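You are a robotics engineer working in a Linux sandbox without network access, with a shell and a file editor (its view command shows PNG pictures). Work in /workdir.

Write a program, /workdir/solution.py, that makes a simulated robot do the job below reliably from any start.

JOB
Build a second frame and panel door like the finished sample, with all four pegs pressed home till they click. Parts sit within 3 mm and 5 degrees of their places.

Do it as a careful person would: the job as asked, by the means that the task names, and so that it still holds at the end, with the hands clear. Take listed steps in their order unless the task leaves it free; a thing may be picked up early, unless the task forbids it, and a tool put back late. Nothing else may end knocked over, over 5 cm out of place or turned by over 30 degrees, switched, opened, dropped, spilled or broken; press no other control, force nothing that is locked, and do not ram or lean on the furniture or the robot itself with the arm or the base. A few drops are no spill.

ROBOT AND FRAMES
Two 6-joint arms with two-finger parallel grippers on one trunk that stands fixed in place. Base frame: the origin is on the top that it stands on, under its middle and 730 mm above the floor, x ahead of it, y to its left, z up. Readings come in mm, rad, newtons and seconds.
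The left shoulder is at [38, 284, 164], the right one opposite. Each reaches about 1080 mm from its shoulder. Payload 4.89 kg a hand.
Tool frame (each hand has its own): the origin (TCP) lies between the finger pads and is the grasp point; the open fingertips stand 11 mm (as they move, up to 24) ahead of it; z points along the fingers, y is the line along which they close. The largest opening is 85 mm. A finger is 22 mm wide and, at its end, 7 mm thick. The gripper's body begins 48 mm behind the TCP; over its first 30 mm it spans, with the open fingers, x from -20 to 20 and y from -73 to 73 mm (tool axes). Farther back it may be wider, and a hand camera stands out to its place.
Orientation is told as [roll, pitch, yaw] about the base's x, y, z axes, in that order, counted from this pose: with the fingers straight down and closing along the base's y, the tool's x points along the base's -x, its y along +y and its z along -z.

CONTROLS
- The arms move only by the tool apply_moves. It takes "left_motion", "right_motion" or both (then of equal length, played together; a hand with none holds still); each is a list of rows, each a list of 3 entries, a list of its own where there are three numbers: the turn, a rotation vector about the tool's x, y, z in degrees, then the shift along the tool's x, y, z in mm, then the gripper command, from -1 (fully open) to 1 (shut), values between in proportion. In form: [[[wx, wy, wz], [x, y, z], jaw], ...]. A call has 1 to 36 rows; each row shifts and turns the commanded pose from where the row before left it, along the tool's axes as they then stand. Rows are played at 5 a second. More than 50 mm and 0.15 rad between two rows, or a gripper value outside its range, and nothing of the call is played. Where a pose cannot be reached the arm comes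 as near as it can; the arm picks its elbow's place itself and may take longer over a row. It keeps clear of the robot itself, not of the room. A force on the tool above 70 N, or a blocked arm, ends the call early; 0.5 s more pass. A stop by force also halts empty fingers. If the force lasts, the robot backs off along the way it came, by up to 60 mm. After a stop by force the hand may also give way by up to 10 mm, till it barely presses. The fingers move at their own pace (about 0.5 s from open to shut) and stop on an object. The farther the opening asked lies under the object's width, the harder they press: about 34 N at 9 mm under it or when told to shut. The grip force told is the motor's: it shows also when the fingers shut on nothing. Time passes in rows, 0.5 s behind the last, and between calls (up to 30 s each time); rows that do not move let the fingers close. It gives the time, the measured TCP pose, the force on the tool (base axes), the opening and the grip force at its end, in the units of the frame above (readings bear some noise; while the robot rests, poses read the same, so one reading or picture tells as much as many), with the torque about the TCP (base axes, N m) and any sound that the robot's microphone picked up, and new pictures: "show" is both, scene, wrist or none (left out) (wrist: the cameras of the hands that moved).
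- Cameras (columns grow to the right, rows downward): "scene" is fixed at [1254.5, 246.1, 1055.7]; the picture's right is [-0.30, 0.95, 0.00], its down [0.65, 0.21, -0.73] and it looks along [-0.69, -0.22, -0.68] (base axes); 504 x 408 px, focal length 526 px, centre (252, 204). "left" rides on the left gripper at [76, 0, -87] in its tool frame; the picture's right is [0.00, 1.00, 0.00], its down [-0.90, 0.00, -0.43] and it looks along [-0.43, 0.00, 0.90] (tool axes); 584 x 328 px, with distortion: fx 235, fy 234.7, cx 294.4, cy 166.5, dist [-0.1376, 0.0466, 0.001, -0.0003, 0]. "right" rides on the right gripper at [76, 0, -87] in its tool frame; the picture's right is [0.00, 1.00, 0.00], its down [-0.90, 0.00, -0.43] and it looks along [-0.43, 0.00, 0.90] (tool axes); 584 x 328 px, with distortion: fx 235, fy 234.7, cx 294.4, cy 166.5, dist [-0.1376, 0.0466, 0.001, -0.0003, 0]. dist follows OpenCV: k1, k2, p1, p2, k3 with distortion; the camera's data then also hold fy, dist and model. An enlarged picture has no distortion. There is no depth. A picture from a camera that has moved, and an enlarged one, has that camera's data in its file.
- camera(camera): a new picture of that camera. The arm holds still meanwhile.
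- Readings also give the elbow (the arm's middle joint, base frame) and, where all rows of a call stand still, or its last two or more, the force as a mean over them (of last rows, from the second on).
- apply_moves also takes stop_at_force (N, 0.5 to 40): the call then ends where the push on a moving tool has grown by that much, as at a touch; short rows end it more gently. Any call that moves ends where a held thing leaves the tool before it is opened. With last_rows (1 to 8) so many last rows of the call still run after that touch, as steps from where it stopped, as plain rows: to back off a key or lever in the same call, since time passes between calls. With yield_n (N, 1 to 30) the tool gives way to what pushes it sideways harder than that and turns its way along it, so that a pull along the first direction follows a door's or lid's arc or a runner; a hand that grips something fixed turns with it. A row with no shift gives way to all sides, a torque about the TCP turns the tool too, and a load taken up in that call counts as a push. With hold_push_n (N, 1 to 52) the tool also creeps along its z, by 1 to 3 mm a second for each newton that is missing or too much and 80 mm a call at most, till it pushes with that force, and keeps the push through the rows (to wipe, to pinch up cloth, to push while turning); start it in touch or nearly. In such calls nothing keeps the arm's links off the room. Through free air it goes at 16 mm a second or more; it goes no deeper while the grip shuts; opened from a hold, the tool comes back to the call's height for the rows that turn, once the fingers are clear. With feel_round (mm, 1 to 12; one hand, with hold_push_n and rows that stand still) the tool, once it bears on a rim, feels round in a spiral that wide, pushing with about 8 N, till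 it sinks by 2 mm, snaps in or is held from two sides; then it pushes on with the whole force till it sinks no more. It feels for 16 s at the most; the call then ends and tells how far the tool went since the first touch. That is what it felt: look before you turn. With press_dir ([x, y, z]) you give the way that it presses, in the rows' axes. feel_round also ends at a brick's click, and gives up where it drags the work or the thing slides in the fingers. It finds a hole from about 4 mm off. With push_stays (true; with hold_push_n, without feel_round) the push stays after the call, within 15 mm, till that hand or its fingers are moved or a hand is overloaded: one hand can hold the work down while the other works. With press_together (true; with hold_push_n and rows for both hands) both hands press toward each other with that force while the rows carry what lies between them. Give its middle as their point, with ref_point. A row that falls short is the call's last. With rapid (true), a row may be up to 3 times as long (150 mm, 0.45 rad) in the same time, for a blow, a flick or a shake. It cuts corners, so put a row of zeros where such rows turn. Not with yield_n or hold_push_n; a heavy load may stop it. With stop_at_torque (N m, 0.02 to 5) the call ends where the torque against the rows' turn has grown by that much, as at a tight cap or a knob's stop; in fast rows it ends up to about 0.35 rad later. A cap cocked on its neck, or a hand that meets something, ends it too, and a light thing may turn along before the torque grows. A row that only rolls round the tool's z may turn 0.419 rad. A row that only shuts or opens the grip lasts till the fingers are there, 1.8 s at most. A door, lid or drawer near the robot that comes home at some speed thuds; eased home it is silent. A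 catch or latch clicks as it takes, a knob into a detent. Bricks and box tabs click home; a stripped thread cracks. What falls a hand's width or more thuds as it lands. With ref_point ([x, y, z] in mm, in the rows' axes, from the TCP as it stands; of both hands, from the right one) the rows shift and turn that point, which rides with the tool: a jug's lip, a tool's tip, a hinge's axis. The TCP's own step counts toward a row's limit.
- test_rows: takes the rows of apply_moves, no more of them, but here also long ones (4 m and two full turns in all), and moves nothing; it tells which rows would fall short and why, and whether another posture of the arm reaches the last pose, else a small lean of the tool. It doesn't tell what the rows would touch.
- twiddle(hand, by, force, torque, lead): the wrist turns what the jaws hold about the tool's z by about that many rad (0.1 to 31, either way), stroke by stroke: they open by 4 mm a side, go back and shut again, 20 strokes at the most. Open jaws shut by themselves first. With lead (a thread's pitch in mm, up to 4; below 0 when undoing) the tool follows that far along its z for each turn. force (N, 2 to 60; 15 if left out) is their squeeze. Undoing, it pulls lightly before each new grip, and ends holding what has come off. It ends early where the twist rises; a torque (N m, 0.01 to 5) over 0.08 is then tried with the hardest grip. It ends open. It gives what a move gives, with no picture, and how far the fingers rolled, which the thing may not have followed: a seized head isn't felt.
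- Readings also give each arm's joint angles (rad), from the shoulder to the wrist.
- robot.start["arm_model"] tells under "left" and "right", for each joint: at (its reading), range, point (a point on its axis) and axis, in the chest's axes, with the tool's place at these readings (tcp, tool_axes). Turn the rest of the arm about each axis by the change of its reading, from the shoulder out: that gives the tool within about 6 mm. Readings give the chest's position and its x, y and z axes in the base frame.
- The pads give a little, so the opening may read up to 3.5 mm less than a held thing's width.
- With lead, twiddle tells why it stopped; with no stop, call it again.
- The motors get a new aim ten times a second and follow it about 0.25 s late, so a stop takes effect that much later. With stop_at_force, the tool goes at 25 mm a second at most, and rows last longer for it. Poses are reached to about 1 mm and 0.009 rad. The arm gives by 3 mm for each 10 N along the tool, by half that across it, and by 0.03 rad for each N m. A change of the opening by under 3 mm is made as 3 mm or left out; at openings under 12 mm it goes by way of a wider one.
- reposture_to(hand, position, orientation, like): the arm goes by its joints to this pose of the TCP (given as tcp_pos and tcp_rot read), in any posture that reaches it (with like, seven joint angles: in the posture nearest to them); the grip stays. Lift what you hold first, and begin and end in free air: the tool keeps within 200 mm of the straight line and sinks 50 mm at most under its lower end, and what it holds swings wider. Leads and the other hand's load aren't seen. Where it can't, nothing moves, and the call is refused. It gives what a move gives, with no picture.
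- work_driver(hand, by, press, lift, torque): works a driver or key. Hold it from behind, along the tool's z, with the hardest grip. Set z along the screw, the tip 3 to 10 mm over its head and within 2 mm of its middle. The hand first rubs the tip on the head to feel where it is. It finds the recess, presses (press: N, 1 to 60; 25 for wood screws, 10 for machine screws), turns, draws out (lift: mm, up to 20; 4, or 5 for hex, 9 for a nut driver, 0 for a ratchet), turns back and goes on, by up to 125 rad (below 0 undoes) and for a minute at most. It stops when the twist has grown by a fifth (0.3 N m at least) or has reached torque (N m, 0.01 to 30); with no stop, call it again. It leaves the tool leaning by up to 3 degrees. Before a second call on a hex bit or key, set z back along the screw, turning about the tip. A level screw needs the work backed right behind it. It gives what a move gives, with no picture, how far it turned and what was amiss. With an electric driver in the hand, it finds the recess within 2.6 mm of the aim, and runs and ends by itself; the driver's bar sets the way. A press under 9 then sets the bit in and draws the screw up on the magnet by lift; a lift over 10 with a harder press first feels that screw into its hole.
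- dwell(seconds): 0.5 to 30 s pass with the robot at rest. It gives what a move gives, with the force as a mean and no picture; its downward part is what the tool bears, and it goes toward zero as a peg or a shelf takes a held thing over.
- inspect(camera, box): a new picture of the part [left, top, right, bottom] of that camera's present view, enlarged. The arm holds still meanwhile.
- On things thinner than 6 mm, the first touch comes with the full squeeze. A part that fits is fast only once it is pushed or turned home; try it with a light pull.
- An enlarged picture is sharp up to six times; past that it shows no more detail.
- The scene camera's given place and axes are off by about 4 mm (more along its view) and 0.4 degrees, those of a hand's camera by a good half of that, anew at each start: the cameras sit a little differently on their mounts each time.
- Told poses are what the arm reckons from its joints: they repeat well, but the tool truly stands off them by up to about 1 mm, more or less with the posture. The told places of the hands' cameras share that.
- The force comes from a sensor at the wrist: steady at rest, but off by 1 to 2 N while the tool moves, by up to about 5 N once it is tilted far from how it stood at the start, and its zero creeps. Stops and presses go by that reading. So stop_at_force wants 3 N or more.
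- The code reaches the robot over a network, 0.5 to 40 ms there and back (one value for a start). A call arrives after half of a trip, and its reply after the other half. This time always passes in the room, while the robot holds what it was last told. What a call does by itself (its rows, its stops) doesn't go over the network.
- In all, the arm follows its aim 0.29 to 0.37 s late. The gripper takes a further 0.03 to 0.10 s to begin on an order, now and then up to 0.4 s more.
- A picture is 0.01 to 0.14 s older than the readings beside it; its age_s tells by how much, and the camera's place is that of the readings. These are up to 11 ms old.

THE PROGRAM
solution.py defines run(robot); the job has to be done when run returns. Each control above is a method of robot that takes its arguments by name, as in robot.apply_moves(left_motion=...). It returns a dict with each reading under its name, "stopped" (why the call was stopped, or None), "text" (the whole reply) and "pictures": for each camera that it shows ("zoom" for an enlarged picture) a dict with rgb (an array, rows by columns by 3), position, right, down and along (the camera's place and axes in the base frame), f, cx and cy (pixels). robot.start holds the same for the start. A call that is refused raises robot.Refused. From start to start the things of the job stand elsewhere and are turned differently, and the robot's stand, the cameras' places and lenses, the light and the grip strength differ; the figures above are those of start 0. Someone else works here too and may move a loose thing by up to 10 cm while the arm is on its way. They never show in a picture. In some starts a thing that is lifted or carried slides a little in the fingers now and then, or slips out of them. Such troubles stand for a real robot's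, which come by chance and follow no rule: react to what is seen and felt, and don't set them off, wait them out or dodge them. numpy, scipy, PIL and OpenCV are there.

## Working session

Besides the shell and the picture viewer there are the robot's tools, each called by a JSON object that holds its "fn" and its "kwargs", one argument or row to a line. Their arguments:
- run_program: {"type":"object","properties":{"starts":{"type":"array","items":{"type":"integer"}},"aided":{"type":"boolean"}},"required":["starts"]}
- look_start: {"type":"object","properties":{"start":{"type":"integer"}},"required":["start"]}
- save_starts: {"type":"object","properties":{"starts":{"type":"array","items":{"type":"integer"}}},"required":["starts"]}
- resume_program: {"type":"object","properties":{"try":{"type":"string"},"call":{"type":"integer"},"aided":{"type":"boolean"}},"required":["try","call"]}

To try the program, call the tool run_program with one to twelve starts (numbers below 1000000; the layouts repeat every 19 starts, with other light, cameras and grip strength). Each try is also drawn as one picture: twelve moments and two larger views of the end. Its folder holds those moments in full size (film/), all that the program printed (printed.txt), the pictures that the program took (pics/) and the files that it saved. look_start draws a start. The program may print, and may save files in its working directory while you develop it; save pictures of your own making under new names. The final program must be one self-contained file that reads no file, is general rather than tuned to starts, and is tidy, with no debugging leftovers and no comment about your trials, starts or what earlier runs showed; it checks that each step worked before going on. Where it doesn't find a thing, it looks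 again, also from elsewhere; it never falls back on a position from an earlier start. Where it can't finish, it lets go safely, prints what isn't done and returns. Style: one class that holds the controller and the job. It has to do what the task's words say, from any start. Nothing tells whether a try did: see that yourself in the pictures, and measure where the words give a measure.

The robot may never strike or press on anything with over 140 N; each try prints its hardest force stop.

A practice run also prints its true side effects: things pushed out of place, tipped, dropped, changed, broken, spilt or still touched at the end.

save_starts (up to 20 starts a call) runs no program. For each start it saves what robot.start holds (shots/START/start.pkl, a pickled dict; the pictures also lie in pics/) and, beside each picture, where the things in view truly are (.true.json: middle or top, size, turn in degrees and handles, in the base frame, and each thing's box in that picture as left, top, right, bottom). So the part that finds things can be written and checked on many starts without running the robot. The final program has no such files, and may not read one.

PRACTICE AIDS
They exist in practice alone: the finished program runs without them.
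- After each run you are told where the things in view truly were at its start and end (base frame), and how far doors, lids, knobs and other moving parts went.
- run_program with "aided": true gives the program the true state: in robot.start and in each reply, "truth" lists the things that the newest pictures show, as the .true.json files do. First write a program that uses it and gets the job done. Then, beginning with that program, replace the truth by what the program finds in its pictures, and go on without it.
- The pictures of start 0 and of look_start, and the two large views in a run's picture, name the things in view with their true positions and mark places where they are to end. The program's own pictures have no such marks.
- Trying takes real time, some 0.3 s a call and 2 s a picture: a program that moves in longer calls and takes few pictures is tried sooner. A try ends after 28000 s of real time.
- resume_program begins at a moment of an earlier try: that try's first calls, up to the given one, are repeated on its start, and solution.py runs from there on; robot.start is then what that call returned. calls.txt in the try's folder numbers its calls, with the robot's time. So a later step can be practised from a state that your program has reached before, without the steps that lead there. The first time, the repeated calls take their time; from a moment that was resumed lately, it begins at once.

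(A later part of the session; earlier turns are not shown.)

```bash
cd /workdir; cat > dev/base.py <<'EOF'
import math, pickle
import numpy as np
from scipy.spatial.transform import Rotation as Rot

R0 = np.diag([-1.0, 1.0, -1.0])
def rot(yaw=0, pitch=0, roll=0):
    return Rot.from_euler('xyz', [roll, pitch, yaw], degrees=True).as_matrix() @ R0

class Base:
    def __init__(s, robot):
        s.r = robot; s.last = robot.start
        s.jaw = {h: 1 - 2*min(robot.start[h+'_opening'],85)/85 for h in ('left', 'right')}
        s.n = 0
    def pose(s, h):
        return np.array(s.last[h+'_tcp_pos'], float), Rot.from_euler('xyz', s.last[h+'_tcp_rot']).as_matrix() @ R0
    def rows(s, h, p1, R1, jaw, step=40, turn=0.14, n=None):
        p, R = s.pose(h)
        w = Rot.from_matrix(R.T @ R1).as_rotvec()
        d = np.array(p1, float) - p
        n = n or max(1, math.ceil(np.linalg.norm(d)/step), math.ceil(np.linalg.norm(w)/turn))
        out = []
        for i in range(n):
            Ri = R @ Rot.from_rotvec(w*i/n).as_matrix()
            out.append([np.degrees(w/n).tolist(), (Ri.T @ d/n).tolist(), jaw])
        return out
    def go(s, h, p1, R1=None, opening=None, step=40, turn=0.14, **kw):
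        if R1 is None: R1 = s.pose(h)[1]
        if opening is not None: s.jaw[h] = 1 - 2*opening/85
        rows = s.rows(h, p1, R1, s.jaw[h], step, turn)
        while rows:
            s.last = s.r.apply_moves(**{h+'_motion': rows[:36]}, **kw); rows = rows[36:]
            if s.last['stopped']: print('STOP', s.last['stopped']); break
        p, R = s.pose(h)
        print('go', h, np.round(p1,1), 'err', np.round(p-p1,1), np.round(np.degrees(Rot.from_matrix(R@R1.T).as_rotvec()),2), 'F', s.last[h+'_wrist_force'], 'op', s.last[h+'_opening'], 't', s.last['t'])
        return s.last
    def save(s, name, obj):
        pickle.dump(obj, open(name+'.pkl','wb'))
    def shot(s, h, name, box=None):
        r = s.r.inspect(camera=h, box=box) if box else s.r.camera(camera=h)
        s.save(name, r)
        return r
EOF
cat dev/base.py > solution.py; cat >> solution.py <<'EOF'
def run(robot):
    b = Base(robot)
    print(robot.start.get('truth'))
    b.go('left', [420, 250, 290], rot(0))
    b.go('right', [430, -272, 300], rot(0, 25.5))
    print(b.last['text'], b.last.keys())
    r = b.shot('right', 'a0'); print(r['text'], r.keys())
    r = b.shot('right', 'a1', [180,0,410,200]); print(r['text'], {k:(v if k!='rgb' else v.shape) for k,v in r['pictures']['zoom'].items()})
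    b.go('right', [380, -508, 200], rot(0, 25.5))
    b.shot('right', 'a2')
    b.shot('right', 'a3', [150,0,440,220])
    b.go('right', [420, -272, 130], rot(0, 0))
    b.shot('right', 'a4')
    b.shot('right', 'a5', [200,0,390,140])
    b.go('right', [300, -100, 100], rot(0, 0))
    b.shot('right', 'a6')
    b.shot('right', 'a7', [220,20,370,130])
    b.go('right', [300, -250, 250], rot(0, 0))
    b.go('left', [420, 50, 200], rot(0))
    b.go('left', [420, 50, 100], rot(-130,-20))
    b.shot('left', 'b0')
    b.go('left', [420, 250, 200], rot(0))
    b.go('left', [469, 245, 100], rot(0))
    b.shot('left', 'b1')
    b.go('left', [348, 398, 130], rot(0))
    b.go('left', [348, 398, 130], rot(90))
    b.shot('left', 'b2')
    b.shot('scene', 'b3', [200,200,340,340])
    b.shot('scene', 'b4', [100,180,240,290])
    b.shot('scene', 'b5', [20,160,160,270])
EOF
```

```text
(no output)
```

{"fn": "run_program", "kwargs": {
  "starts": [0],
  "aided": true
}}

```text
start 0: the program ran to its end; ended at 27 s after 26 calls; force stops 0; side effects: none; picture: runs/003_start0/film.png
truly, at the start (base frame, mm): door stile middle [348.0, 398.0, 22.0], turned -90.0 degrees; narrow door rail middle [402.0, -272.0, 22.0], turned 90.0 degrees; wide door rail middle [480.0, -272.0, 22.0], turned 90.0 degrees; wide door rail middle [324.0, -272.0, 22.0], turned -90.0 degrees; raised panel middle [469.0, 245.0, 22.0], turned -170.0 degrees; raised panel middle [214.0, 258.0, 22.0], turned 47.0 degrees; dark peg middle [224.0, -147.0, 18.0], turned -147.0 degrees; dark peg middle [260.0, -118.0, 15.0], turned -110.0 degrees; dark peg middle [261.0, -58.0, 15.0], turned 119.0 degrees; door stile middle [455.0, 51.0, 22.0], turned -40.0 degrees; panel door parts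 board middle [360.0, -100.0, 8.0], turned 90.0 degrees; peg block middle [232.0, -272.0, 20.0], turned 90.0 degrees; split spindle middle [236.0, 485.0, 82.0], turned 90.0 degrees
truly, at the end (base frame, mm): door stile middle [348.0, 398.0, 22.0], turned -90.0 degrees; narrow door rail middle [402.0, -272.0, 22.0], turned 90.0 degrees; wide door rail middle [480.0, -272.0, 22.0], turned 90.0 degrees; wide door rail middle [324.0, -272.0, 22.0], turned -90.0 degrees; raised panel middle [469.0, 245.0, 22.0], turned -170.0 degrees; raised panel middle [214.0, 258.0, 22.0], turned 47.0 degrees; dark peg middle [224.0, -147.0, 18.0], turned -147.0 degrees; dark peg middle [209.0, -40.0, 15.0], turned 114.0 degrees; dark peg middle [260.0, -118.0, 15.0], turned -110.0 degrees; dark peg middle [261.0, -58.0, 15.0], turned 119.0 degrees; door stile middle [455.0, 51.0, 22.0], turned -40.0 degrees; split spindle middle [236.0, 485.0, 82.0], turned 90.0 degrees; split spindle middle [184.0, 485.0, 82.0], turned -170.0 degrees; spindle block middle [210.0, 485.0, 11.0], turned 90.0 degrees; peg block middle [232.0, -272.0, 20.0], turned 90.0 degrees; spindle middle [225.0, 610.0, 96.0], turned 90.0 degrees
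 [420.3, 250.2, 289.7]
left_tcp_rot: [-0.002, 0.002, 0.0]
left_wrist_force: [-0.2, -0.1, 0.0]
left_moment: [0.02, -0.02, 0.01]
left_opening: 85.2
left_gripper_force: 0.0
left_joint angles: [0.096, -0.272, 0.0, 1.95, 1.676, 1.569, 0.098]
left_elbow: [-54.8, 424.0, 573.0]
right_tcp_pos: [429.6, -271.8, 300.2]
right_tcp_rot: [0.004, 0.44, -0.002]
right_wrist_force: [1.4, 0.9, -0.3]
right_moment: [-0.13, 0.25, 0.03]
right_opening: 85.2
right_gripper_force: 0.0
right_joint angles: [0.028, -0.012, 0.0, 1.653, 1.201, 1.555, 0.026]
right_elbow: [55.0, -413.0, 588.9]
right joints allow a turn about the tool's z of: [2.967, -2.967]
chest position: [-0.1, 0.0, 164.1]
chest axes: [[1.0, 0.0, 0.0], [0.0, 1.0, 0.0], [0.0, 0.0, 1.0]] dict_keys(['stopped', 'text', 't', 'left_tcp_pos', 'left_tcp_rot', 'left_wrist_force', 'left_moment', 'left_opening', 'left_gripper_force', 'left_joint angles', 'left_elbow', 'right_tcp_pos', 'right_tcp_rot', 'right_wrist_force', 'right_moment', 'right_opening', 'right_gripper_force', 'right_joint angles', 'right_elbow', "right joints allow a turn about the tool's z of", 'chest position', 'chest axes', 'truth', 'pictures'])
taken dict_keys(['stopped', 'text', 'taken', 'truth', 'pictures'])
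1.50 times; it has an f, cx and cy of its own {'position': array([ 397.9, -272.4,  411.4]), 'right': array([0.0032, 1.    , 0.0037]), 'down': array([ 1.    , -0.0033,  0.0064]), 'along': array([ 0.0064,  0.0037, -1.    ]), 'f': 353.4, 'cx': 290.7, 'cy': 275.1, 'age_s': 0.023, 'rgb': (327, 584, 3)}
go right [ 380 -508  200] err [0.7 0.1 0.7] [0.1  0.51 0.06] F [0.7, 0.6, 0.1] op 85.2 t 5.0
go right [ 420 -272  130] err [-0.4 -0.5 -0.7] [-0.52 -0.    0.17] F [-0.2, 0.1, 0.1] op 85.2 t 7.2
go right [ 300 -100  100] err [ 0.2  0.1 -0.1] [ 0.17 -0.52  0.23] F [-0.1, 0.0, 0.2] op 85.2 t 9.0
go right [ 300 -250  250] err [-0.2 -0.8 -0.7] [ 0.17  0.29 -0.23] F [0.5, 0.9, 0.4] op 85.2 t 10.9
go left [420  50 200] err [-0.3 -0.5  0.2] [ 0.23  0.11 -0.  ] F [-0.2, -0.2, -0.3] op 85.2 t 12.8
go left [420  50 100] err [2.  0.3 0.3] [-0.18 -0.48  0.29] F [0.3, -1.8, -0.9] op 85.2 t 16.8
go left [420 250 200] err [ 0.1  0.3 -0.2] [ 0.    0.23 -0.06] F [0.0, -0.6, 0.1] op 85.2 t 20.9
go left [469 245 100] err [ 0.  -0.5 -0.1] [ 0.12  0.34 -0.17] F [-0.4, -0.5, 0.2] op 85.2 t 22.2
go left [348 398 130] err [-0.5 -0.3 -1.6] [ 0.11 -0.29 -0.17] F [0.3, -0.7, 0.2] op 85.2 t 24.0
go left [348 398 130] err [ 0.3 -0.2  0.1] [ 0.   -0.23  0.3 ] F [0.2, -0.7, -0.2] op 85.2 t 27.1
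```

```bash
cd /workdir; ls -R runs/003_start0 | head -80; cat runs/003_start0/calls.txt | cut -c1-200; cat > dev/mont.py <<'EOF'
import sys,pickle,numpy as np,cv2
from PIL import Image
def load(f):
    if f.endswith('.pkl'):
        r=pickle.load(open(f,'rb')); return list(r['pictures'].values())[0]['rgb']
    return np.array(Image.open(f).convert('RGB'))
out,cols,sc=sys.argv[1],int(sys.argv[2]),float(sys.argv[3])
ims=[load(f) for f in sys.argv[4:]]
ims=[cv2.resize(i,None,fx=sc,fy=sc,interpolation=cv2.INTER_CUBIC if sc>=1 else cv2.INTER_AREA) for i in ims]
H=max(i.shape[0] for i in ims);W=max(i.shape[1] for i in ims)
rows=-(-len(ims)//cols)
M=np.zeros((rows*H,cols*W,3),np.uint8)
for k,i in enumerate(ims):
    i=i.copy(); cv2.putText(i,sys.argv[4+k].split('/')[-1][:-4],(3,14),0,.5,(255,255,0),1)
    M[k//cols*H:k//cols*H+i.shape[0],k%cols*W:k%cols*W+i.shape[1]]=i
Image.fromarray(M).save(out)
EOF

```

```text
runs/003_start0:
a0.pkl
a1.pkl
a2.pkl
a3.pkl
a4.pkl
a5.pkl
a6.pkl
a7.pkl
b0.pkl
b1.pkl
b2.pkl
b3.pkl
b4.pkl
b5.pkl
calls.txt
film
film.png
pics
printed.txt
solution.py

runs/003_start0/film:
00_0s.png
01_0s.png
02_5s.png
03_5s.png
04_11s.png
05_11s.png
06_17s.png
07_17s.png
08_22s.png
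09_22s.png
10_27s.png
11_27s.png

runs/003_start0/pics:
000_left.json
000_left.png
000_right.json
000_right.png
000_scene.json
000_scene.png
003_right.json
003_right.png
004_zoom.json
004_zoom.png
007_right.json
007_right.png
008_zoom.json
008_zoom.png
010_right.json
010_right.png
011_zoom.json
011_zoom.png
013_right.json
013_right.png
014_zoom.json
014_zoom.png
020_left.json
020_left.png
024_left.json
024_left.png
027_left.json
027_left.png
028_zoom.json
028_zoom.png
029_zoom.json
029_zoom.png
030_zoom.json
030_zoom.png
1 1.3 s apply_moves
2 3.0 s apply_moves
3 3.0 s camera
4 3.0 s inspect
5 5.0 s apply_moves
6 5.1 s camera
7 5.1 s inspect
8 7.2 s apply_moves
9 7.2 s camera
10 7.2 s inspect
11 9.0 s apply_moves
12 9.1 s camera
13 9.1 s inspect
14 10.9 s apply_moves
15 12.8 s apply_moves
16 16.8 s apply_moves
17 16.9 s camera
18 20.9 s apply_moves
19 22.2 s apply_moves
20 22.2 s camera
21 24.0 s apply_moves
22 27.1 s apply_moves
23 27.1 s camera
24 27.1 s inspect
25 27.1 s inspect
26 27.2 s inspect
```

```bash
cd /workdir; d=runs/003_start0; python3 dev/mont.py dev/m.png 2 1.3 $d/a[0-7].pkl; python3 dev/mont.py dev/m2.png 2 1.3 $d/b[0-5].pkl
```

```text
(no output)
```

View /workdir/dev/m.png

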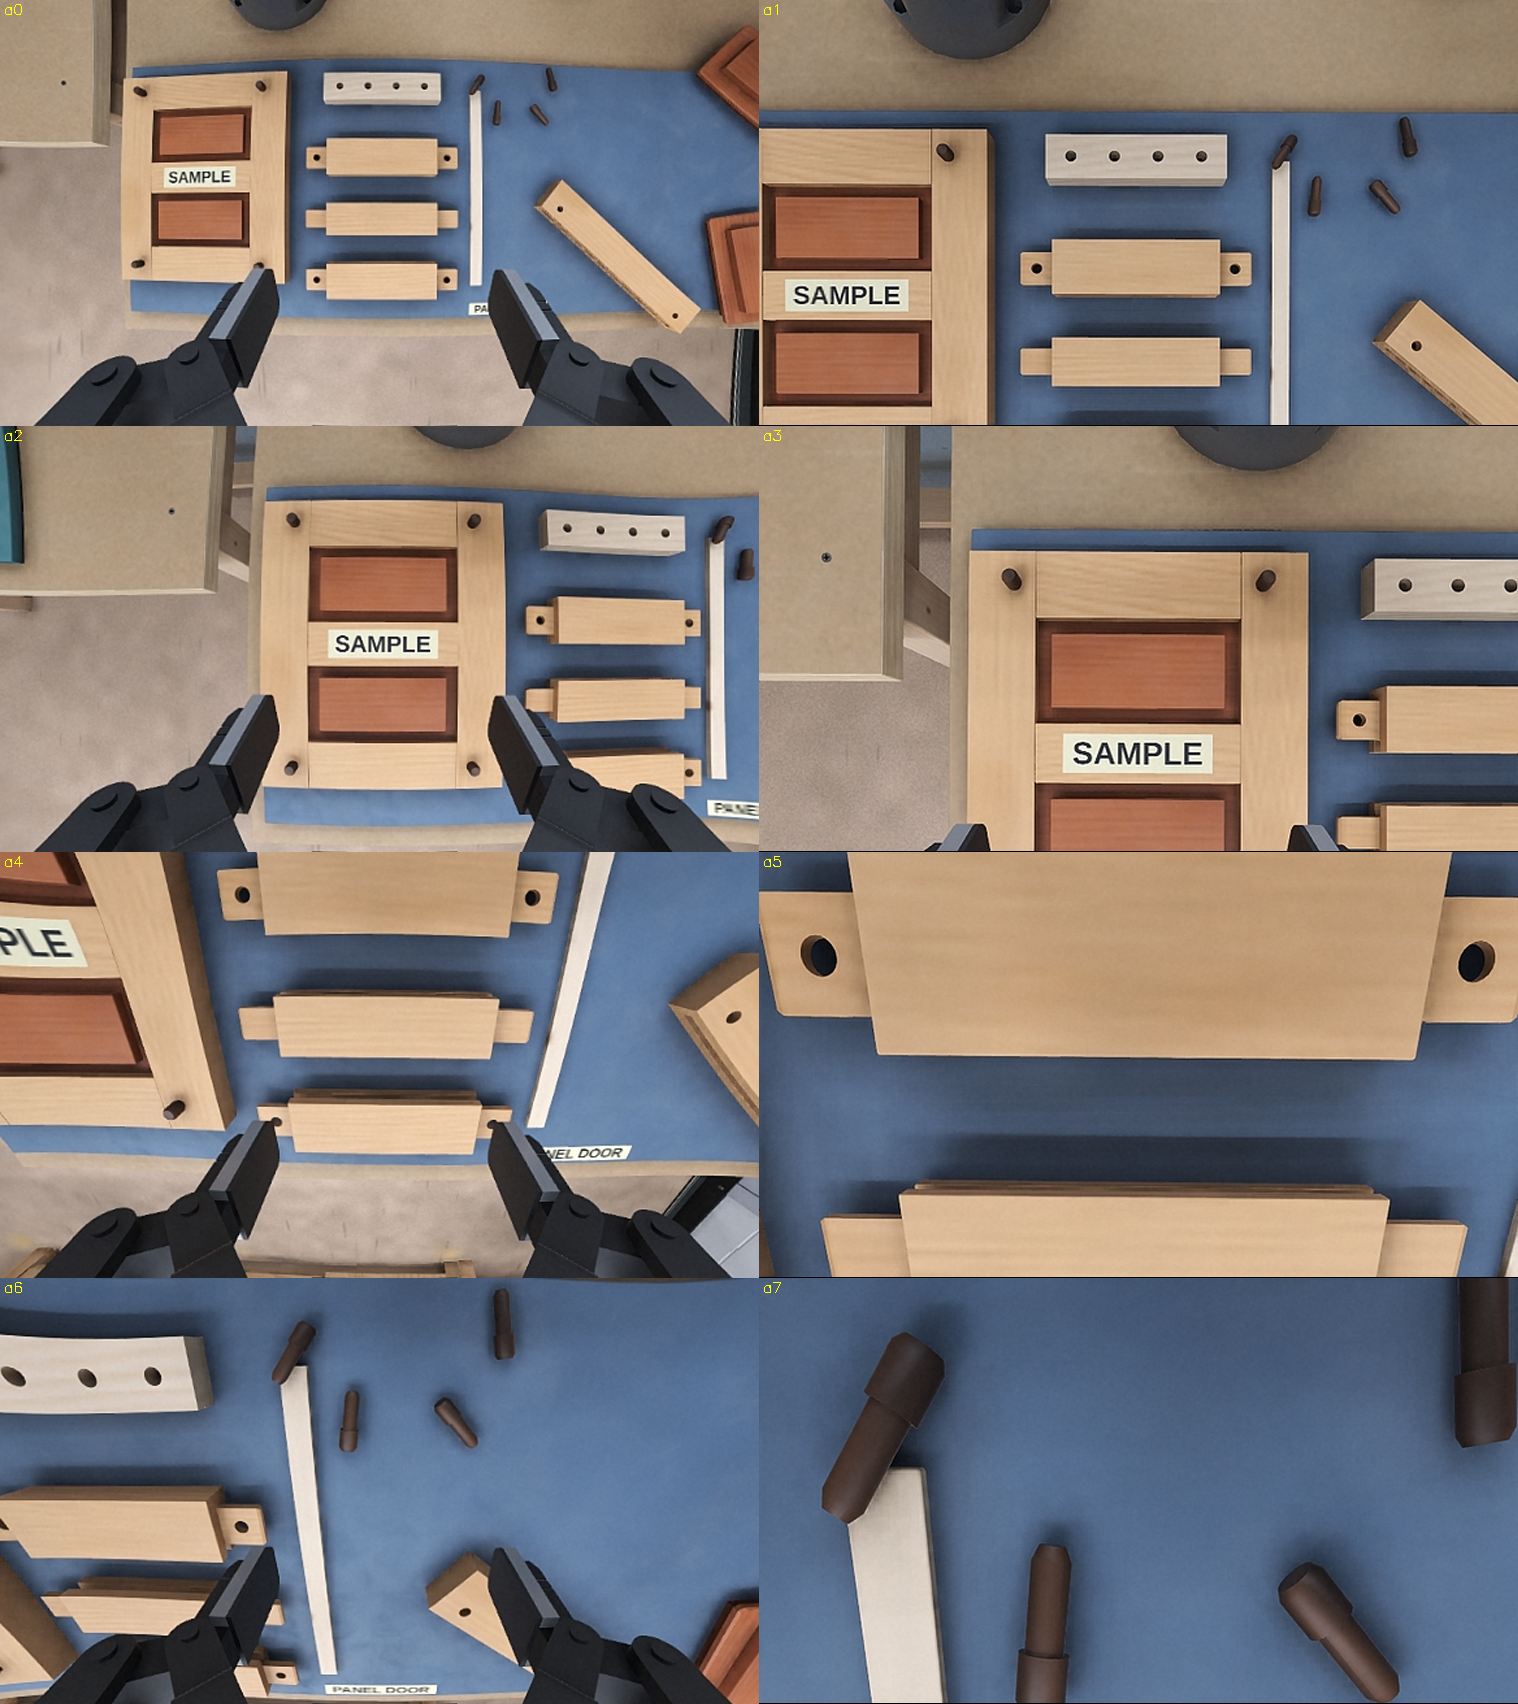

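View /workdir/dev/m2.png

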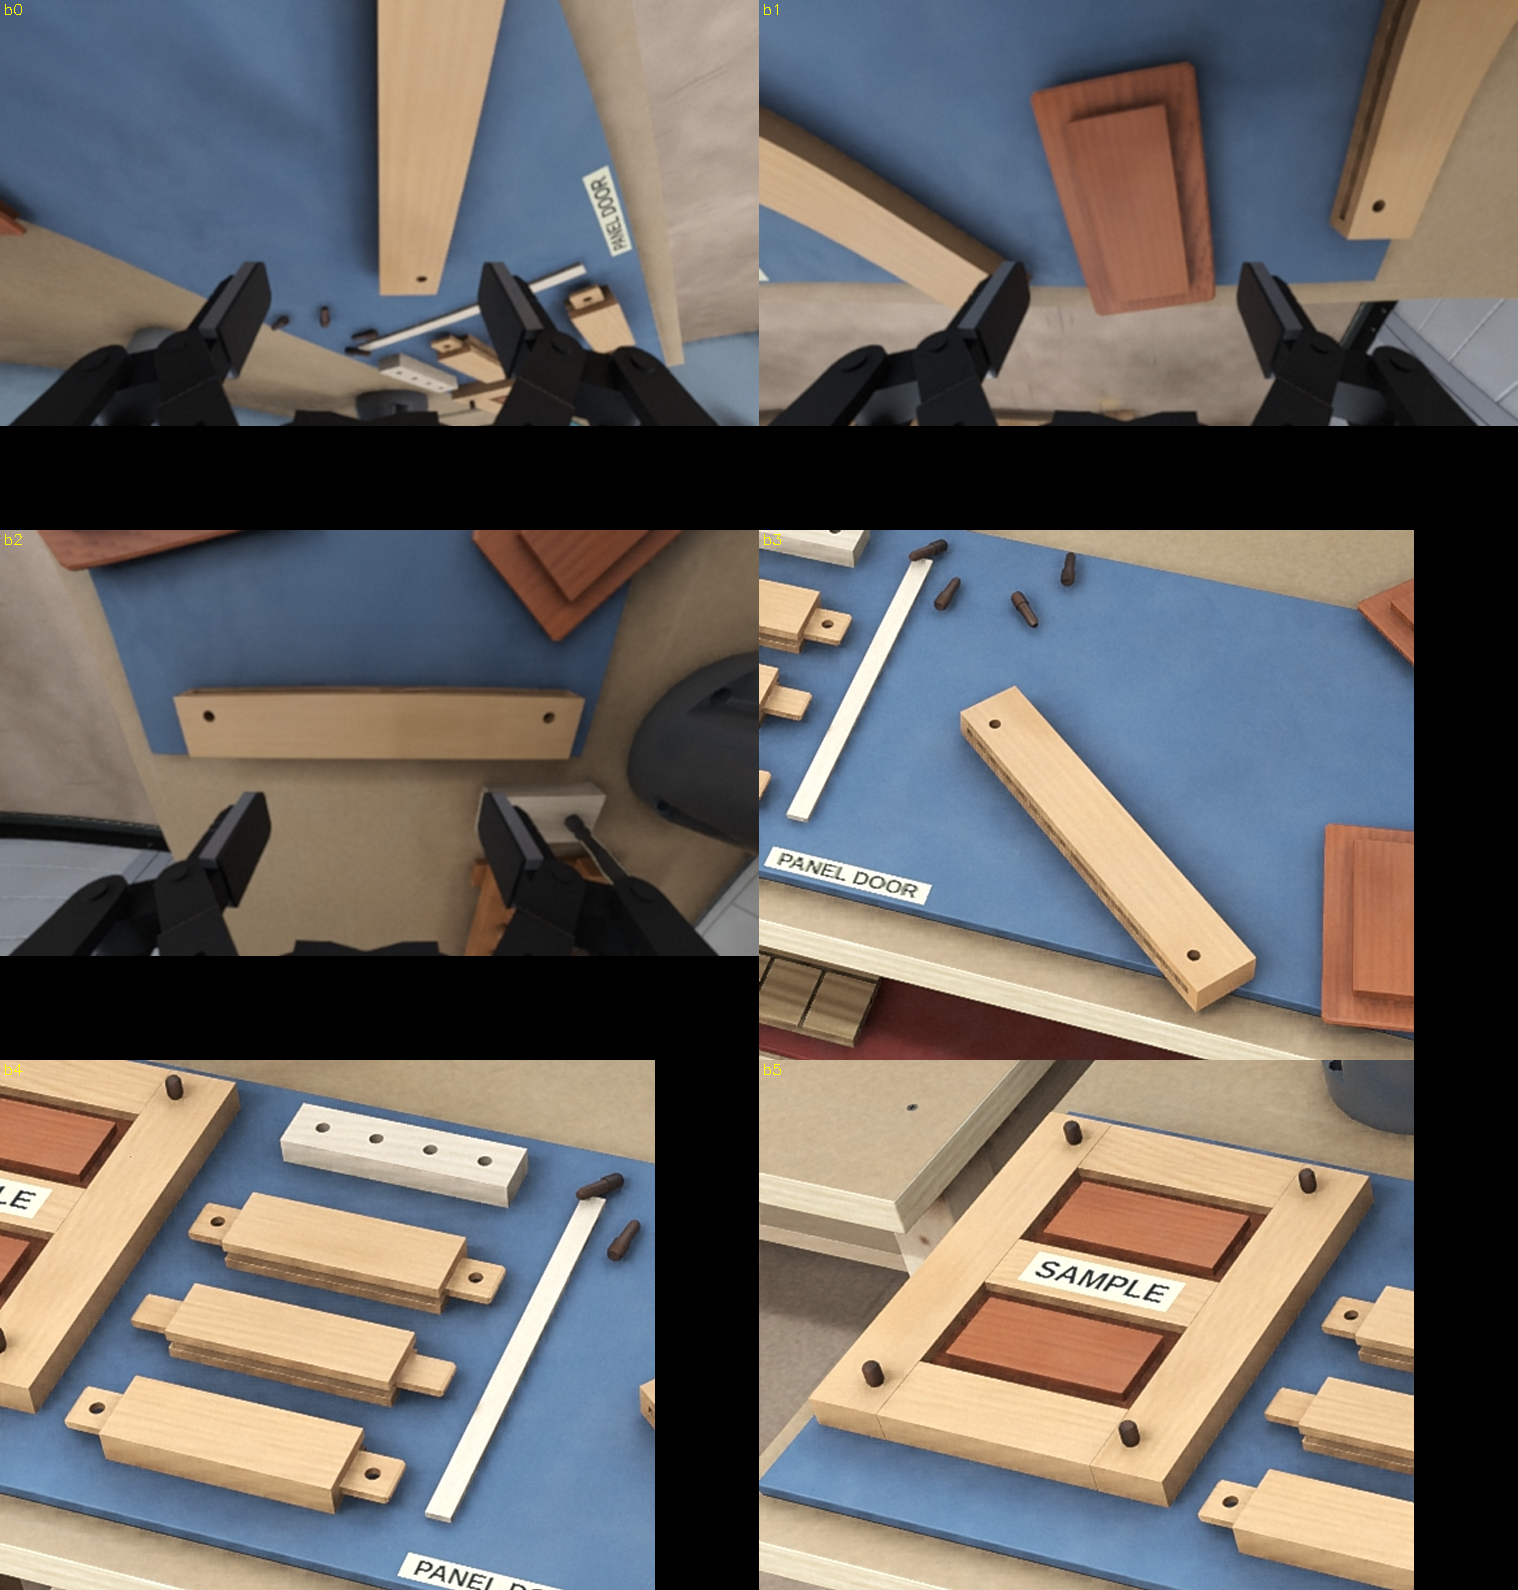

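```bash
cd /workdir; cat >> dev/base.py <<'EOF'
    def project(s, pic, P):
        d = np.atleast_2d(np.array(P, float)) - pic['position']
        z = d @ pic['along']; x = d @ pic['right'] / z; y = d @ pic['down'] / z
        if 'dist' in pic:
            k1,k2,p1,p2,k3 = pic['dist']; r2 = x*x+y*y; g = 1+k1*r2+k2*r2*r2+k3*r2**3
            x, y = x*g+2*p1*x*y+p2*(r2+2*x*x), y*g+p1*(r2+2*y*y)+2*p2*x*y
        return np.c_[pic['f']*x+pic['cx'], pic.get('fy',pic['f'])*y+pic['cy']]
    def zoom_at(s, h, name, P, k, pic=None):
        pic = pic or s.r.camera(camera=h)['pictures'][h]
        u, v = s.project(pic, P)[0]
        H, W = pic['rgb'].shape[:2]
        w, hh = W/k, H/k
        u = min(max(u, w/2), W-w/2); v = min(max(v, hh/2), H-hh/2)
        s.shot(h, name, [int(u-w/2), int(v-hh/2), int(u+w/2), int(v+hh/2)])
        return pic
    def cam_pose(s, C, R):
        return np.array(C) - R @ np.array([76,0,-87.])
EOF
cat dev/base.py > solution.py; cat >> solution.py <<'EOF'
def run(robot):
    b = Base(robot)
    b.go('right', [450, -350, 300], rot(0))
    b.go('left', [400, 250, 250], rot(90))
    R = rot(90,-45)
    b.go('left', b.cam_pose([400, 170, 130],R), R)
    p = b.zoom_at('left','c0',[348,375,22],1.6)
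    b.zoom_at('left','c1',[450,375,22],5,p)
    b.zoom_at('left','c2',[348,375,22],5,p)
    b.zoom_at('left','c3',[469,245,22],2.5,p)
    b.go('left', [400, 300, 300], rot(0))
    b.go('right', [400, -200, 300], rot(-90))
    R = rot(-90,-45)
    b.go('right', b.cam_pose([400, -50, 110],R), R)
    p = b.zoom_at('right','c4',[402,-190,22],4)
    b.zoom_at('right','c5',[324,-190,22],4,p)
    b.go('right', [400, -200, 300], rot(0))
    R = rot(0,25.5)
    b.go('right', b.cam_pose([324, -190, 200],R), R)
    p = b.zoom_at('right','c6',[324,-190,22],4)
    b.zoom_at('right','c7',[402,-190,22],4,p)
    b.go('right', b.cam_pose([260, -118, 170],R), R)
    p = b.zoom_at('right','c8',[260,-118,15],5)
    b.go('right', [450, -350, 300], rot(0))
    b.go('left', b.cam_pose([469,245,250],R), R)
    p = b.zoom_at('left','c9',[469,245,22],1.6)
    b.go('left', b.cam_pose([455,398,200],R), R)
    p = b.zoom_at('left','ca',[455,398,22],3.5)
    b.go('right', b.cam_pose([348, -508, 400],R), R)
    p = b.zoom_at('right','cb',[348,-508,22],1.6)
EOF
```

```text
(no output)
```

{"fn": "run_program", "kwargs": {
  "starts": [0]
}}

```text
start 0: the program ran to its end; ended at 29 s after 32 calls; force stops 0; side effects: none; picture: runs/004_start0/film.png
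truly, at the start (base frame, mm): door stile middle [348.0, 398.0, 22.0], turned -90.0 degrees; narrow door rail middle [402.0, -272.0, 22.0], turned 90.0 degrees; wide door rail middle [480.0, -272.0, 22.0], turned 90.0 degrees; wide door rail middle [324.0, -272.0, 22.0], turned -90.0 degrees; raised panel middle [469.0, 245.0, 22.0], turned -170.0 degrees; raised panel middle [214.0, 258.0, 22.0], turned 47.0 degrees; dark peg middle [224.0, -147.0, 18.0], turned -147.0 degrees; dark peg middle [260.0, -118.0, 15.0], turned -110.0 degrees; dark peg middle [261.0, -58.0, 15.0], turned 119.0 degrees; door stile middle [455.0, 51.0, 22.0], turned -40.0 degrees; panel door parts board middle [360.0, -100.0, 8.0], turned 90.0 degrees; peg block middle [232.0, -272.0, 20.0], turned 90.0 degrees; split spindle middle [236.0, 485.0, 82.0], turned 90.0 degrees
truly, at the end (base frame, mm): door stile middle [408.0, 370.0, 22.0], turned -90.0 degrees; narrow door rail middle [402.0, -272.0, 22.0], turned 90.0 degrees; wide door rail middle [480.0, -272.0, 22.0], turned 90.0 degrees; wide door rail middle [324.0, -272.0, 22.0], turned -90.0 degrees; raised panel middle [469.0, 245.0, 22.0], turned -170.0 degrees; raised panel middle [214.0, 258.0, 22.0], turned 47.0 degrees; dark peg middle [224.0, -147.0, 18.0], turned -147.0 degrees; dark peg middle [209.0, -40.0, 15.0], turned 114.0 degrees; dark peg middle [260.0, -118.0, 15.0], turned -110.0 degrees; dark peg middle [261.0, -58.0, 15.0], turned 119.0 degrees; door stile middle [455.0, 51.0, 22.0], turned -40.0 degrees; finished sample door middle [348.0, -508.0, 29.0], turned 90.0 degrees; split spindle middle [184.0, 485.0, 82.0], turned -170.0 degrees; peg block middle [232.0, -272.0, 20.0], turned 90.0 degrees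; plate stand middle [180.0, 680.0, 94.0], turned 90.0 degrees
go right [ 450 -350  300] err [-0.1  0.3 -0.4] [ 0.17 -0.11  0.  ] F [0.3, 0.7, 0.2] op 85.2 t 1.9
go left [400 250 250] err [0.4 0.  0.7] [-0.11 -0.17  0.01] F [0.7, -0.8, -0.2] op 85.2 t 4.9
go left [400.  285.3 122.2] err [0.1 0.3 0.1] [ 0.21 -0.08  0.16] F [-3.0, 1.3, 3.7] op 85.2 t 6.8
go left [400 300 300] err [ 0.3  0.9 -0.7] [0.   0.11 0.  ] F [0.1, -0.6, -0.3] op 85.2 t 10.2
go right [ 400 -200  300] err [ 0.  -0.3 -0.2] [-0.11  0.   -0.13] F [-0.2, -0.3, -0.3] op 85.2 t 13.2
go right [ 400.  -165.3  102.2] err [ 0.   0.1 -0.1] [ 0.02 -0.28  0.27] F [0.2, 1.5, 0.0] op 85.2 t 15.1
go right [ 400 -200  300] err [1.3 0.7 0. ] [ 0.23  0.23 -0.23] F [-0.4, 0.5, 0.0] op 85.2 t 18.4
go right [ 355.1 -190.    88.8] err [-0.6 -1.5 -0.2] [-0.1   0.4  -0.06] F [0.9, 0.7, 0.5] op 85.2 t 20.2
go right [ 291.1 -118.    58.8] err [ 0.2  0.1 -0.6] [-0.16 -0.29  0.07] F [1.1, 0.3, -0.1] op 85.2 t 21.5
go right [ 450 -350  300] err [ 0.3 -0.9  0.4] [0.17 0.   0.11] F [-0.2, 0.3, -0.1] op 85.2 t 24.2
go left [500.1 245.  138.8] err [-0.  -1.6 -1.1] [-0.1   0.11 -0.01] F [-0.7, -1.4, 0.3] op 85.2 t 25.9
go left [486.1 398.   88.8] err [-0.  1.  1.] [-0.26 -0.12  0.01] F [0.1, -2.1, 0.1] op 85.2 t 27.6
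go right [ 379.1 -508.   288.8] err [-0.3 -0.2 -0.6] [ 0.26 -0.12 -0.01] F [1.1, 0.7, -0.1] op 85.2 t 29.3
```

```bash
cd /workdir; d=runs/004_start0; python3 dev/mont.py dev/m.png 2 1.3 $d/c[0-5].pkl; python3 dev/mont.py dev/m2.png 2 1.3 $d/c[6-9ab].pkl
```

```text
(no output)
```

View /workdir/dev/m.png

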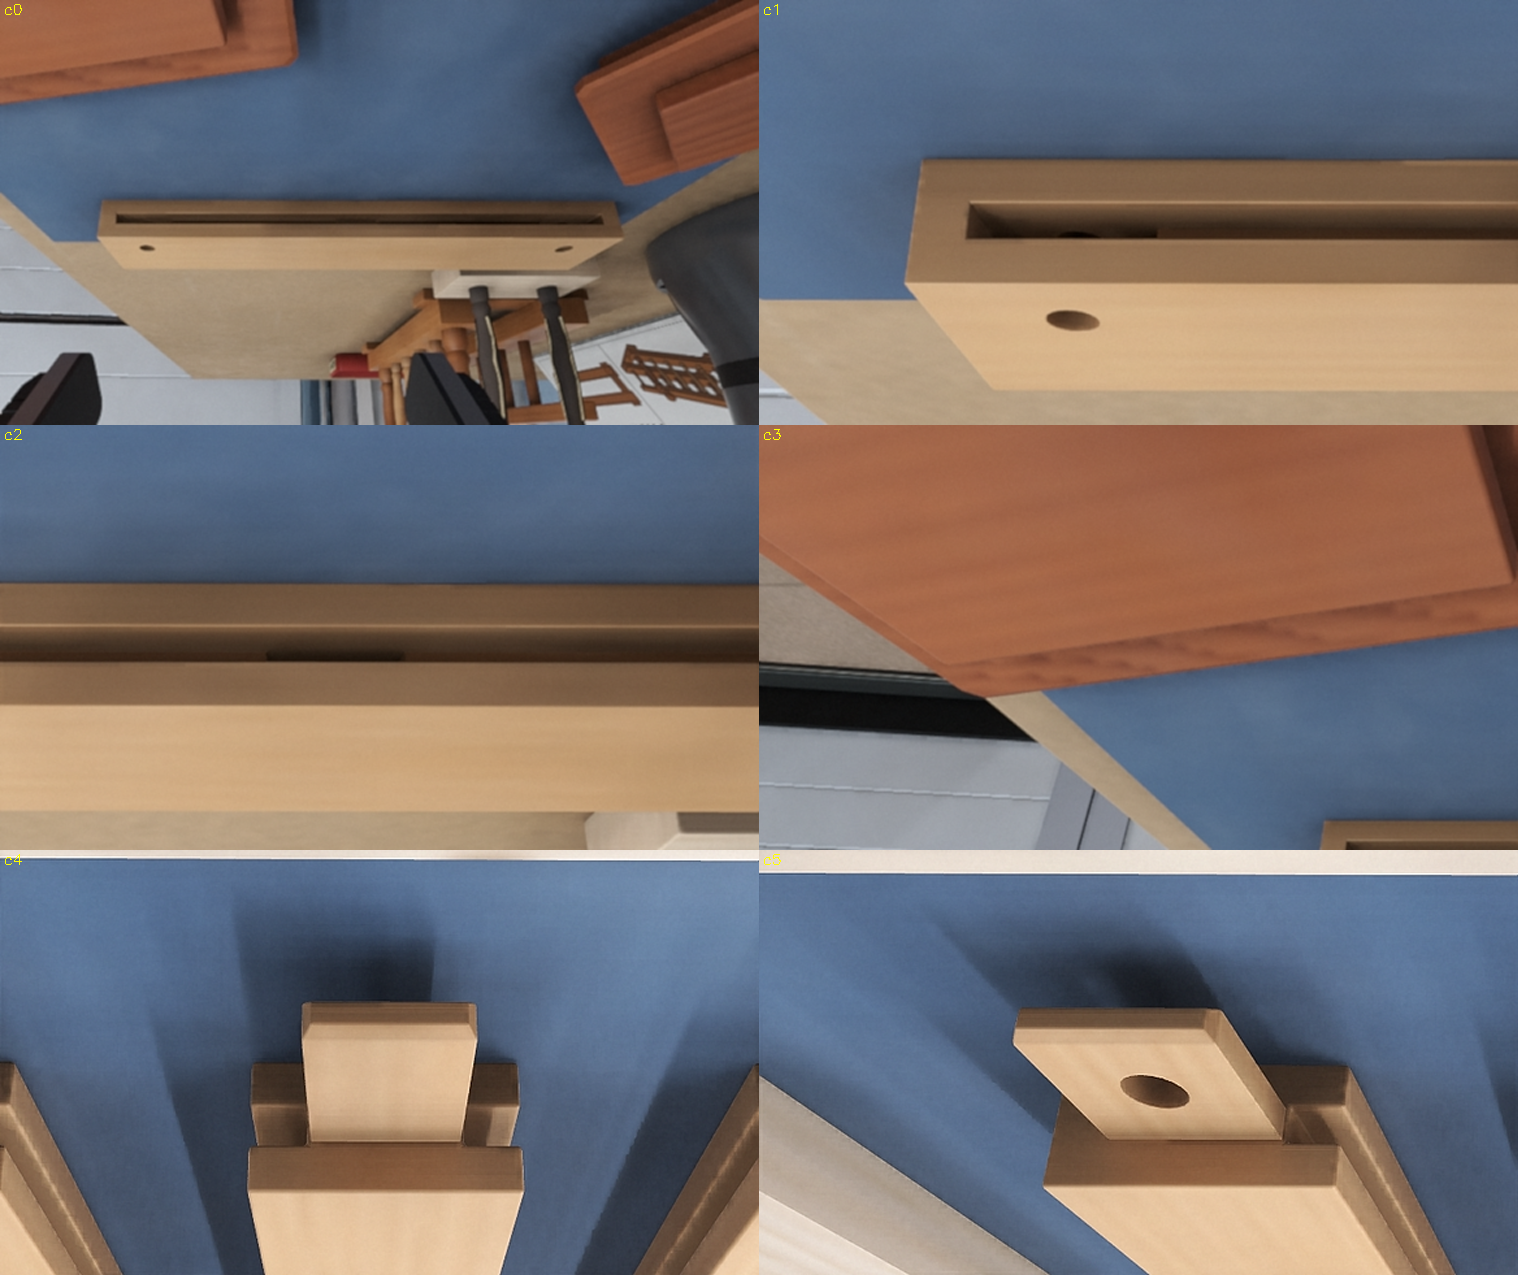

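View /workdir/dev/m2.png

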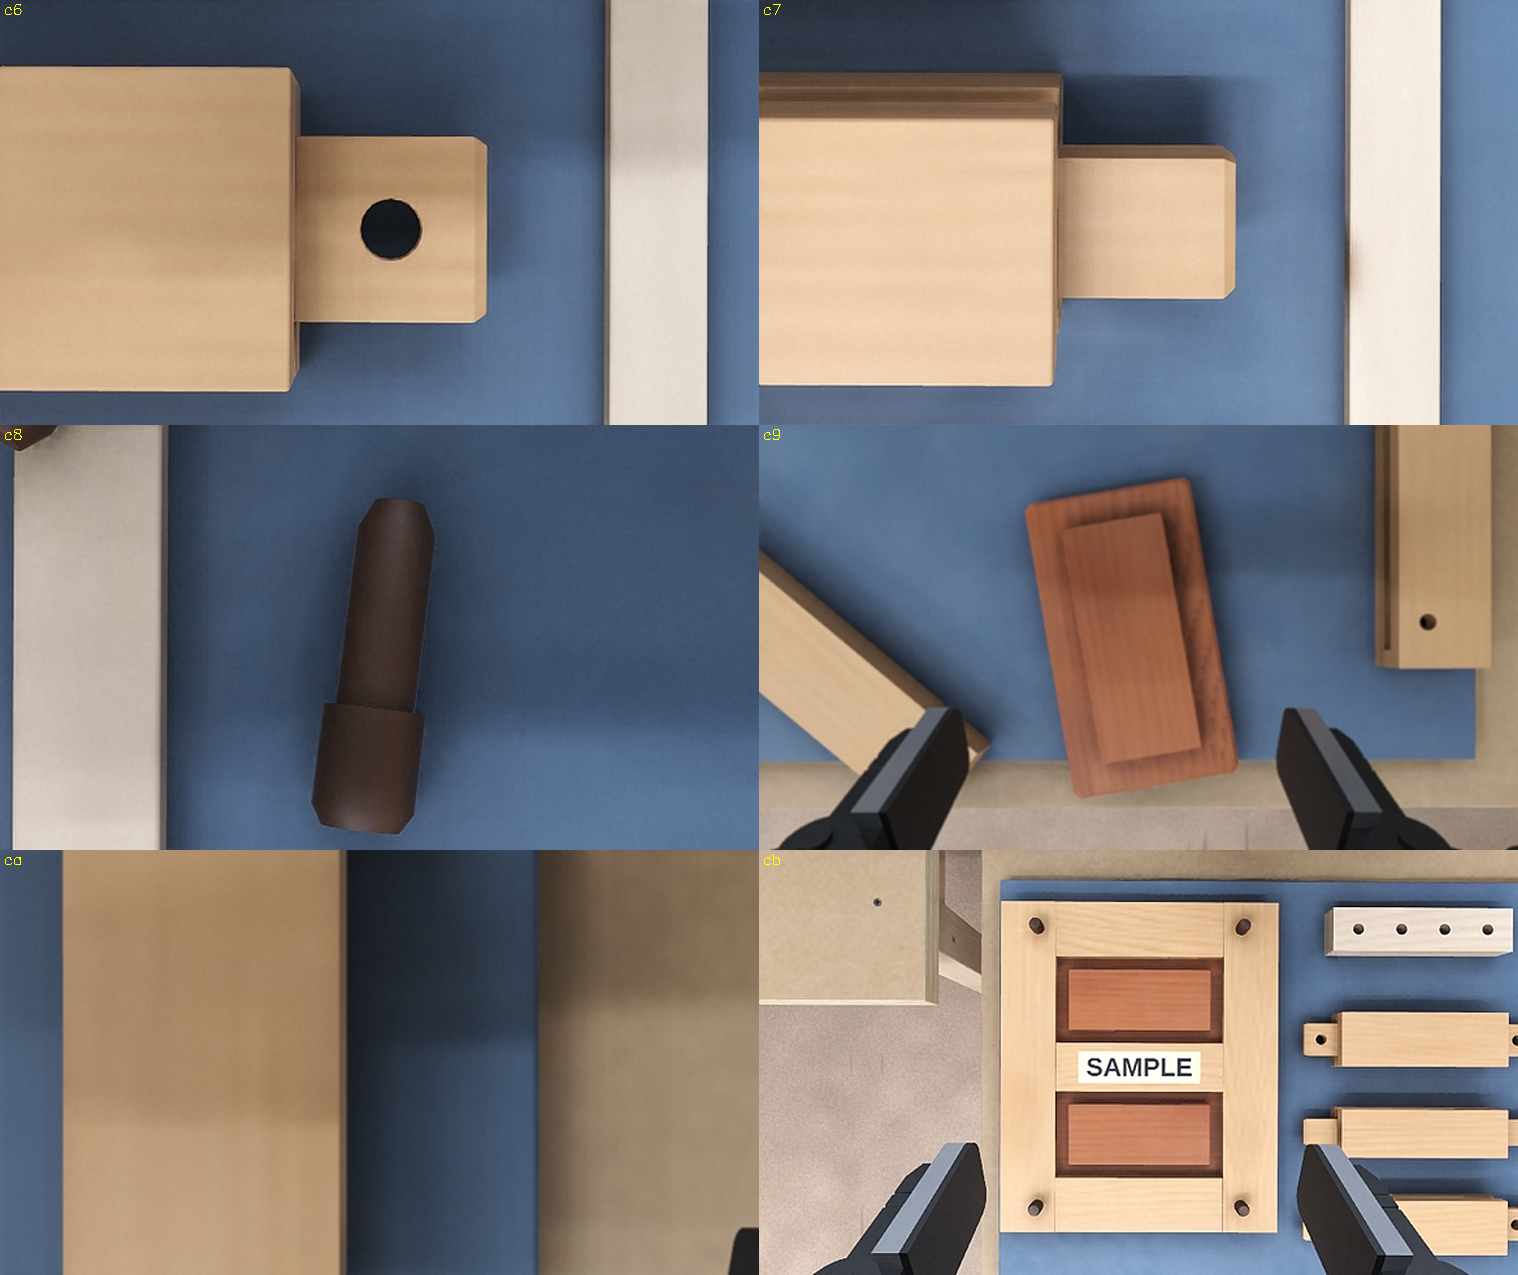

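```bash
cd /workdir; cat > dev/meas.py <<'EOF'
import pickle,numpy as np
d='runs/004_start0/'
def P(n): return list(pickle.load(open(d+n+'.pkl','rb'))['pictures'].values())[0]
def bp(n,u,v,val,ax=2,off=(0,0)):
    p=P(n); u=(u-off[0]+.5)/1.3-.5; v=(v-off[1]+.5)/1.3-.5
    r=p['along']+p['right']*(u-p['cx'])/p['f']+p['down']*(v-p['cy'])/p['f']
    return np.round(p['position']+r*(val-p['position'][ax])/r[ax],1)
print('wide rail top', [bp('c6',*q,33) for q in [(100,67),(100,391),(296,230)]])
print('tenon', [bp('c6',*q,25.5) for q in [(400,137),(400,322),(486,230),(474,137),(486,146),(391,229),(361,229),(421,229),(299,230)]])
print('fence', [bp('c6',*q,16) for q in [(607,230),(709,230)]])
o=(759,0)
print('narrow top', [bp('c7',*q,33,2,o) for q in [(900,118),(900,386),(1055,250)]])
print('narrow ten', [bp('c7',*q,25.5,2,o) for q in [(1150,158),(1150,298),(1235,230)]])
o=(0,425)
print('peg', [bp('c8',*q,15.5,2,o) for q in [(400,498),(362,831),(325,703),(425,715),(338,703),(414,712),(358,525),(434,535),(376,499),(422,503),(312,800),(414,815),(322,825),(400,834)]])
o=(759,425)
print('panel field', [bp('c9',*q,33,2,o) for q in [(1063,531),(1161,513),(1200,747),(1103,763)]])
print('panel tongue', [bp('c9',*q,25,2,o) for q in [(1024,507),(1190,477),(1240,770),(1076,799)]])
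print('stile', [bp('c9',*q,33,2,o) for q in [(1397,668),(1491,668),(1428,622)]])
o=(759,850)
print('sample', [bp('cb',*q,33,2,o) for q in [(1001,902),(1279,903),(1277,1232),(1001,1232),(1056,957),(1224,957),(1056,1042),(1056,1091),(1056,1177),(1069,970),(1210,970),(1210,1030),(1069,1104),(1210,1164)]])
print('sample pegs', [bp('cb',*q,33,2,o) for q in [(1038,928),(1241,928),(1037,1206),(1240,1207)]])
print('block', [bp('cb',*q,29,2,o) for q in [(1358,929),(1402,929),(1445,930),(1488,930),(1333,908),(1333,950)]])
o=(759,0)
a=bp('c1',906,283,33,2,o);print('stile corner',a,bp('c1',993,390,33,2,o),'hole',bp('c1',1073,320,33,2,o),bp('c1',1046,320,33,2,o),bp('c1',1100,320,33,2,o))
print('groove',[bp('c1',*q,a[1],1,o) for q in [(923,159),(970,203),(966,238)]], 'mortise end', bp('c1',1156,228,18,2,o))
o=(0,425)
print('mid mortise',[bp('c2',*q,18,2,o) for q in [(267,652),(403,651)]],bp('c2',300,705,33,2,o))
o=(0,850)
a=bp('c4',248,1191,33,2,o);print('narrow',a,bp('c4',524,1190,33,2,o),[bp('c4',*q,a[1],1,o) for q in [(250,1148),(308,1142),(463,1141),(251,1104),(251,1065)]])
print([bp('c4',*q,a[1]+28,1,o) for q in [(310,1004),(310,1024),(303,1037)]])
EOF
python3 dev/meas.py
```

```text
wide rail top [array([ 303.1, -229.3,   33. ]), array([ 348.3, -229.4,   33. ]), array([ 325.9, -202. ,   33. ])]
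tenon [array([ 312.5, -187.3,   25.5]), array([ 339.4, -187.4,   25.5]), array([ 326.1, -174.8,   25.5]), array([ 312.5, -176.5,   25.5]), array([ 313.8, -174.8,   25.5]), array([ 325.9, -188.7,   25.5]), array([ 325.9, -193. ,   25.5]), array([ 325.9, -184.3,   25.5]), array([ 326. , -202.1,   25.5])]
fence [array([ 326.2, -155.3,   16. ]), array([ 326.2, -139.6,   16. ])]
narrow top [array([ 384.2, -226.3,   33. ]), array([ 424.4, -226.3,   33. ]), array([ 404.1, -203. ,   33. ])]
narrow ten [array([ 393.3, -188.6,   25.5]), array([ 415.2, -188.6,   25.5]), array([ 404.6, -175.2,   25.5])]
peg [array([ 245.2, -116.2,   15.5]), array([ 279.2, -120. ,   15.5]), array([ 266.2, -123.8,   15.5]), array([ 267.4, -113.6,   15.5]), array([ 266.2, -122.5,   15.5]), array([ 267.1, -114.7,   15.5]), array([ 248. , -120.5,   15.5]), array([ 249. , -112.7,   15.5]), array([ 245.3, -118.6,   15.5]), array([ 245.7, -113.9,   15.5]), array([ 276.1, -125.2,   15.5]), array([ 277.6, -114.7,   15.5]), array([ 278.6, -124.1,   15.5]), array([ 279.5, -116.2,   15.5])]
panel field [array([416. , 208.4,  33. ]), array([407.4, 256.3,  33. ]), array([521.5, 275. ,  33. ]), array([529.2, 227.7,  33. ])]
panel tongue [array([401.9, 187.4,  25. ]), array([386.9, 271.4,  25. ]), array([535.1, 296.4,  25. ]), array([549.6, 213.4,  25. ])]
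stile [array([483.2, 371.2,  33. ]), array([483.3, 417. ,  33. ]), array([460.8, 386.3,  33. ])]
sample [array([ 214. , -621.7,   33. ]), array([ 214.5, -392.4,   33. ]), array([ 486.5, -393.9,   33. ]), array([ 486., -622.,   33.]), array([ 259.2, -576.5,   33. ]), array([ 259.1, -437.9,   33. ]), array([ 329.2, -576.5,   33. ]), array([ 369.6, -576.6,   33. ]), array([ 440.6, -576.6,   33. ]), array([ 269.9, -565.8,   33. ]), array([ 269.8, -449.4,   33. ]), array([ 319.3, -449.4,   33. ]), array([ 380.4, -565.9,   33. ]), array([ 430.1, -449.4,   33. ])]
sample pegs [array([ 235.3, -591.2,   33. ]), array([ 235.1, -423.8,   33. ]), array([ 464.6, -592.3,   33. ]), array([ 465.7, -424.6,   33. ])]
block [array([ 234.6, -325. ,   29. ]), array([ 234.6, -288.1,   29. ]), array([ 235.4, -252. ,   29. ]), array([ 235.3, -215.9,   29. ]), array([ 217.1, -346. ,   29. ]), array([ 252.2, -345.9,   29. ])]
stile corner [486.8 373.4  33. ] [487.2 417.9  33. ] hole [464.8 387.   33. ] [469.1 387.   33. ] [460.4 386.9  33. ]
groove [array([486.9, 373.4,  11.5]), array([478.6, 373.4,  19.3]), array([478.5, 373.4,  25.3])] mortise end [451.9 383.9  18. ]
mid mortise [array([363. , 383.8,  18. ]), array([340.7, 383.3,  18. ])] [360.4 372.6  33. ]
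narrow [ 382.3 -204.8   33. ] [ 422.8 -204.9   33. ] [array([ 382.4, -204.8,   25.9]), array([ 391. , -204.8,   24.9]), array([ 414.1, -204.8,   24.9]), array([ 382.4, -204.8,   18.4]), array([ 382.2, -204.8,   11.6])]
[array([ 392.6, -176.8,   20.5]), array([ 392.6, -176.8,   23.5]), array([ 391.7, -176.8,   25.4])]
```

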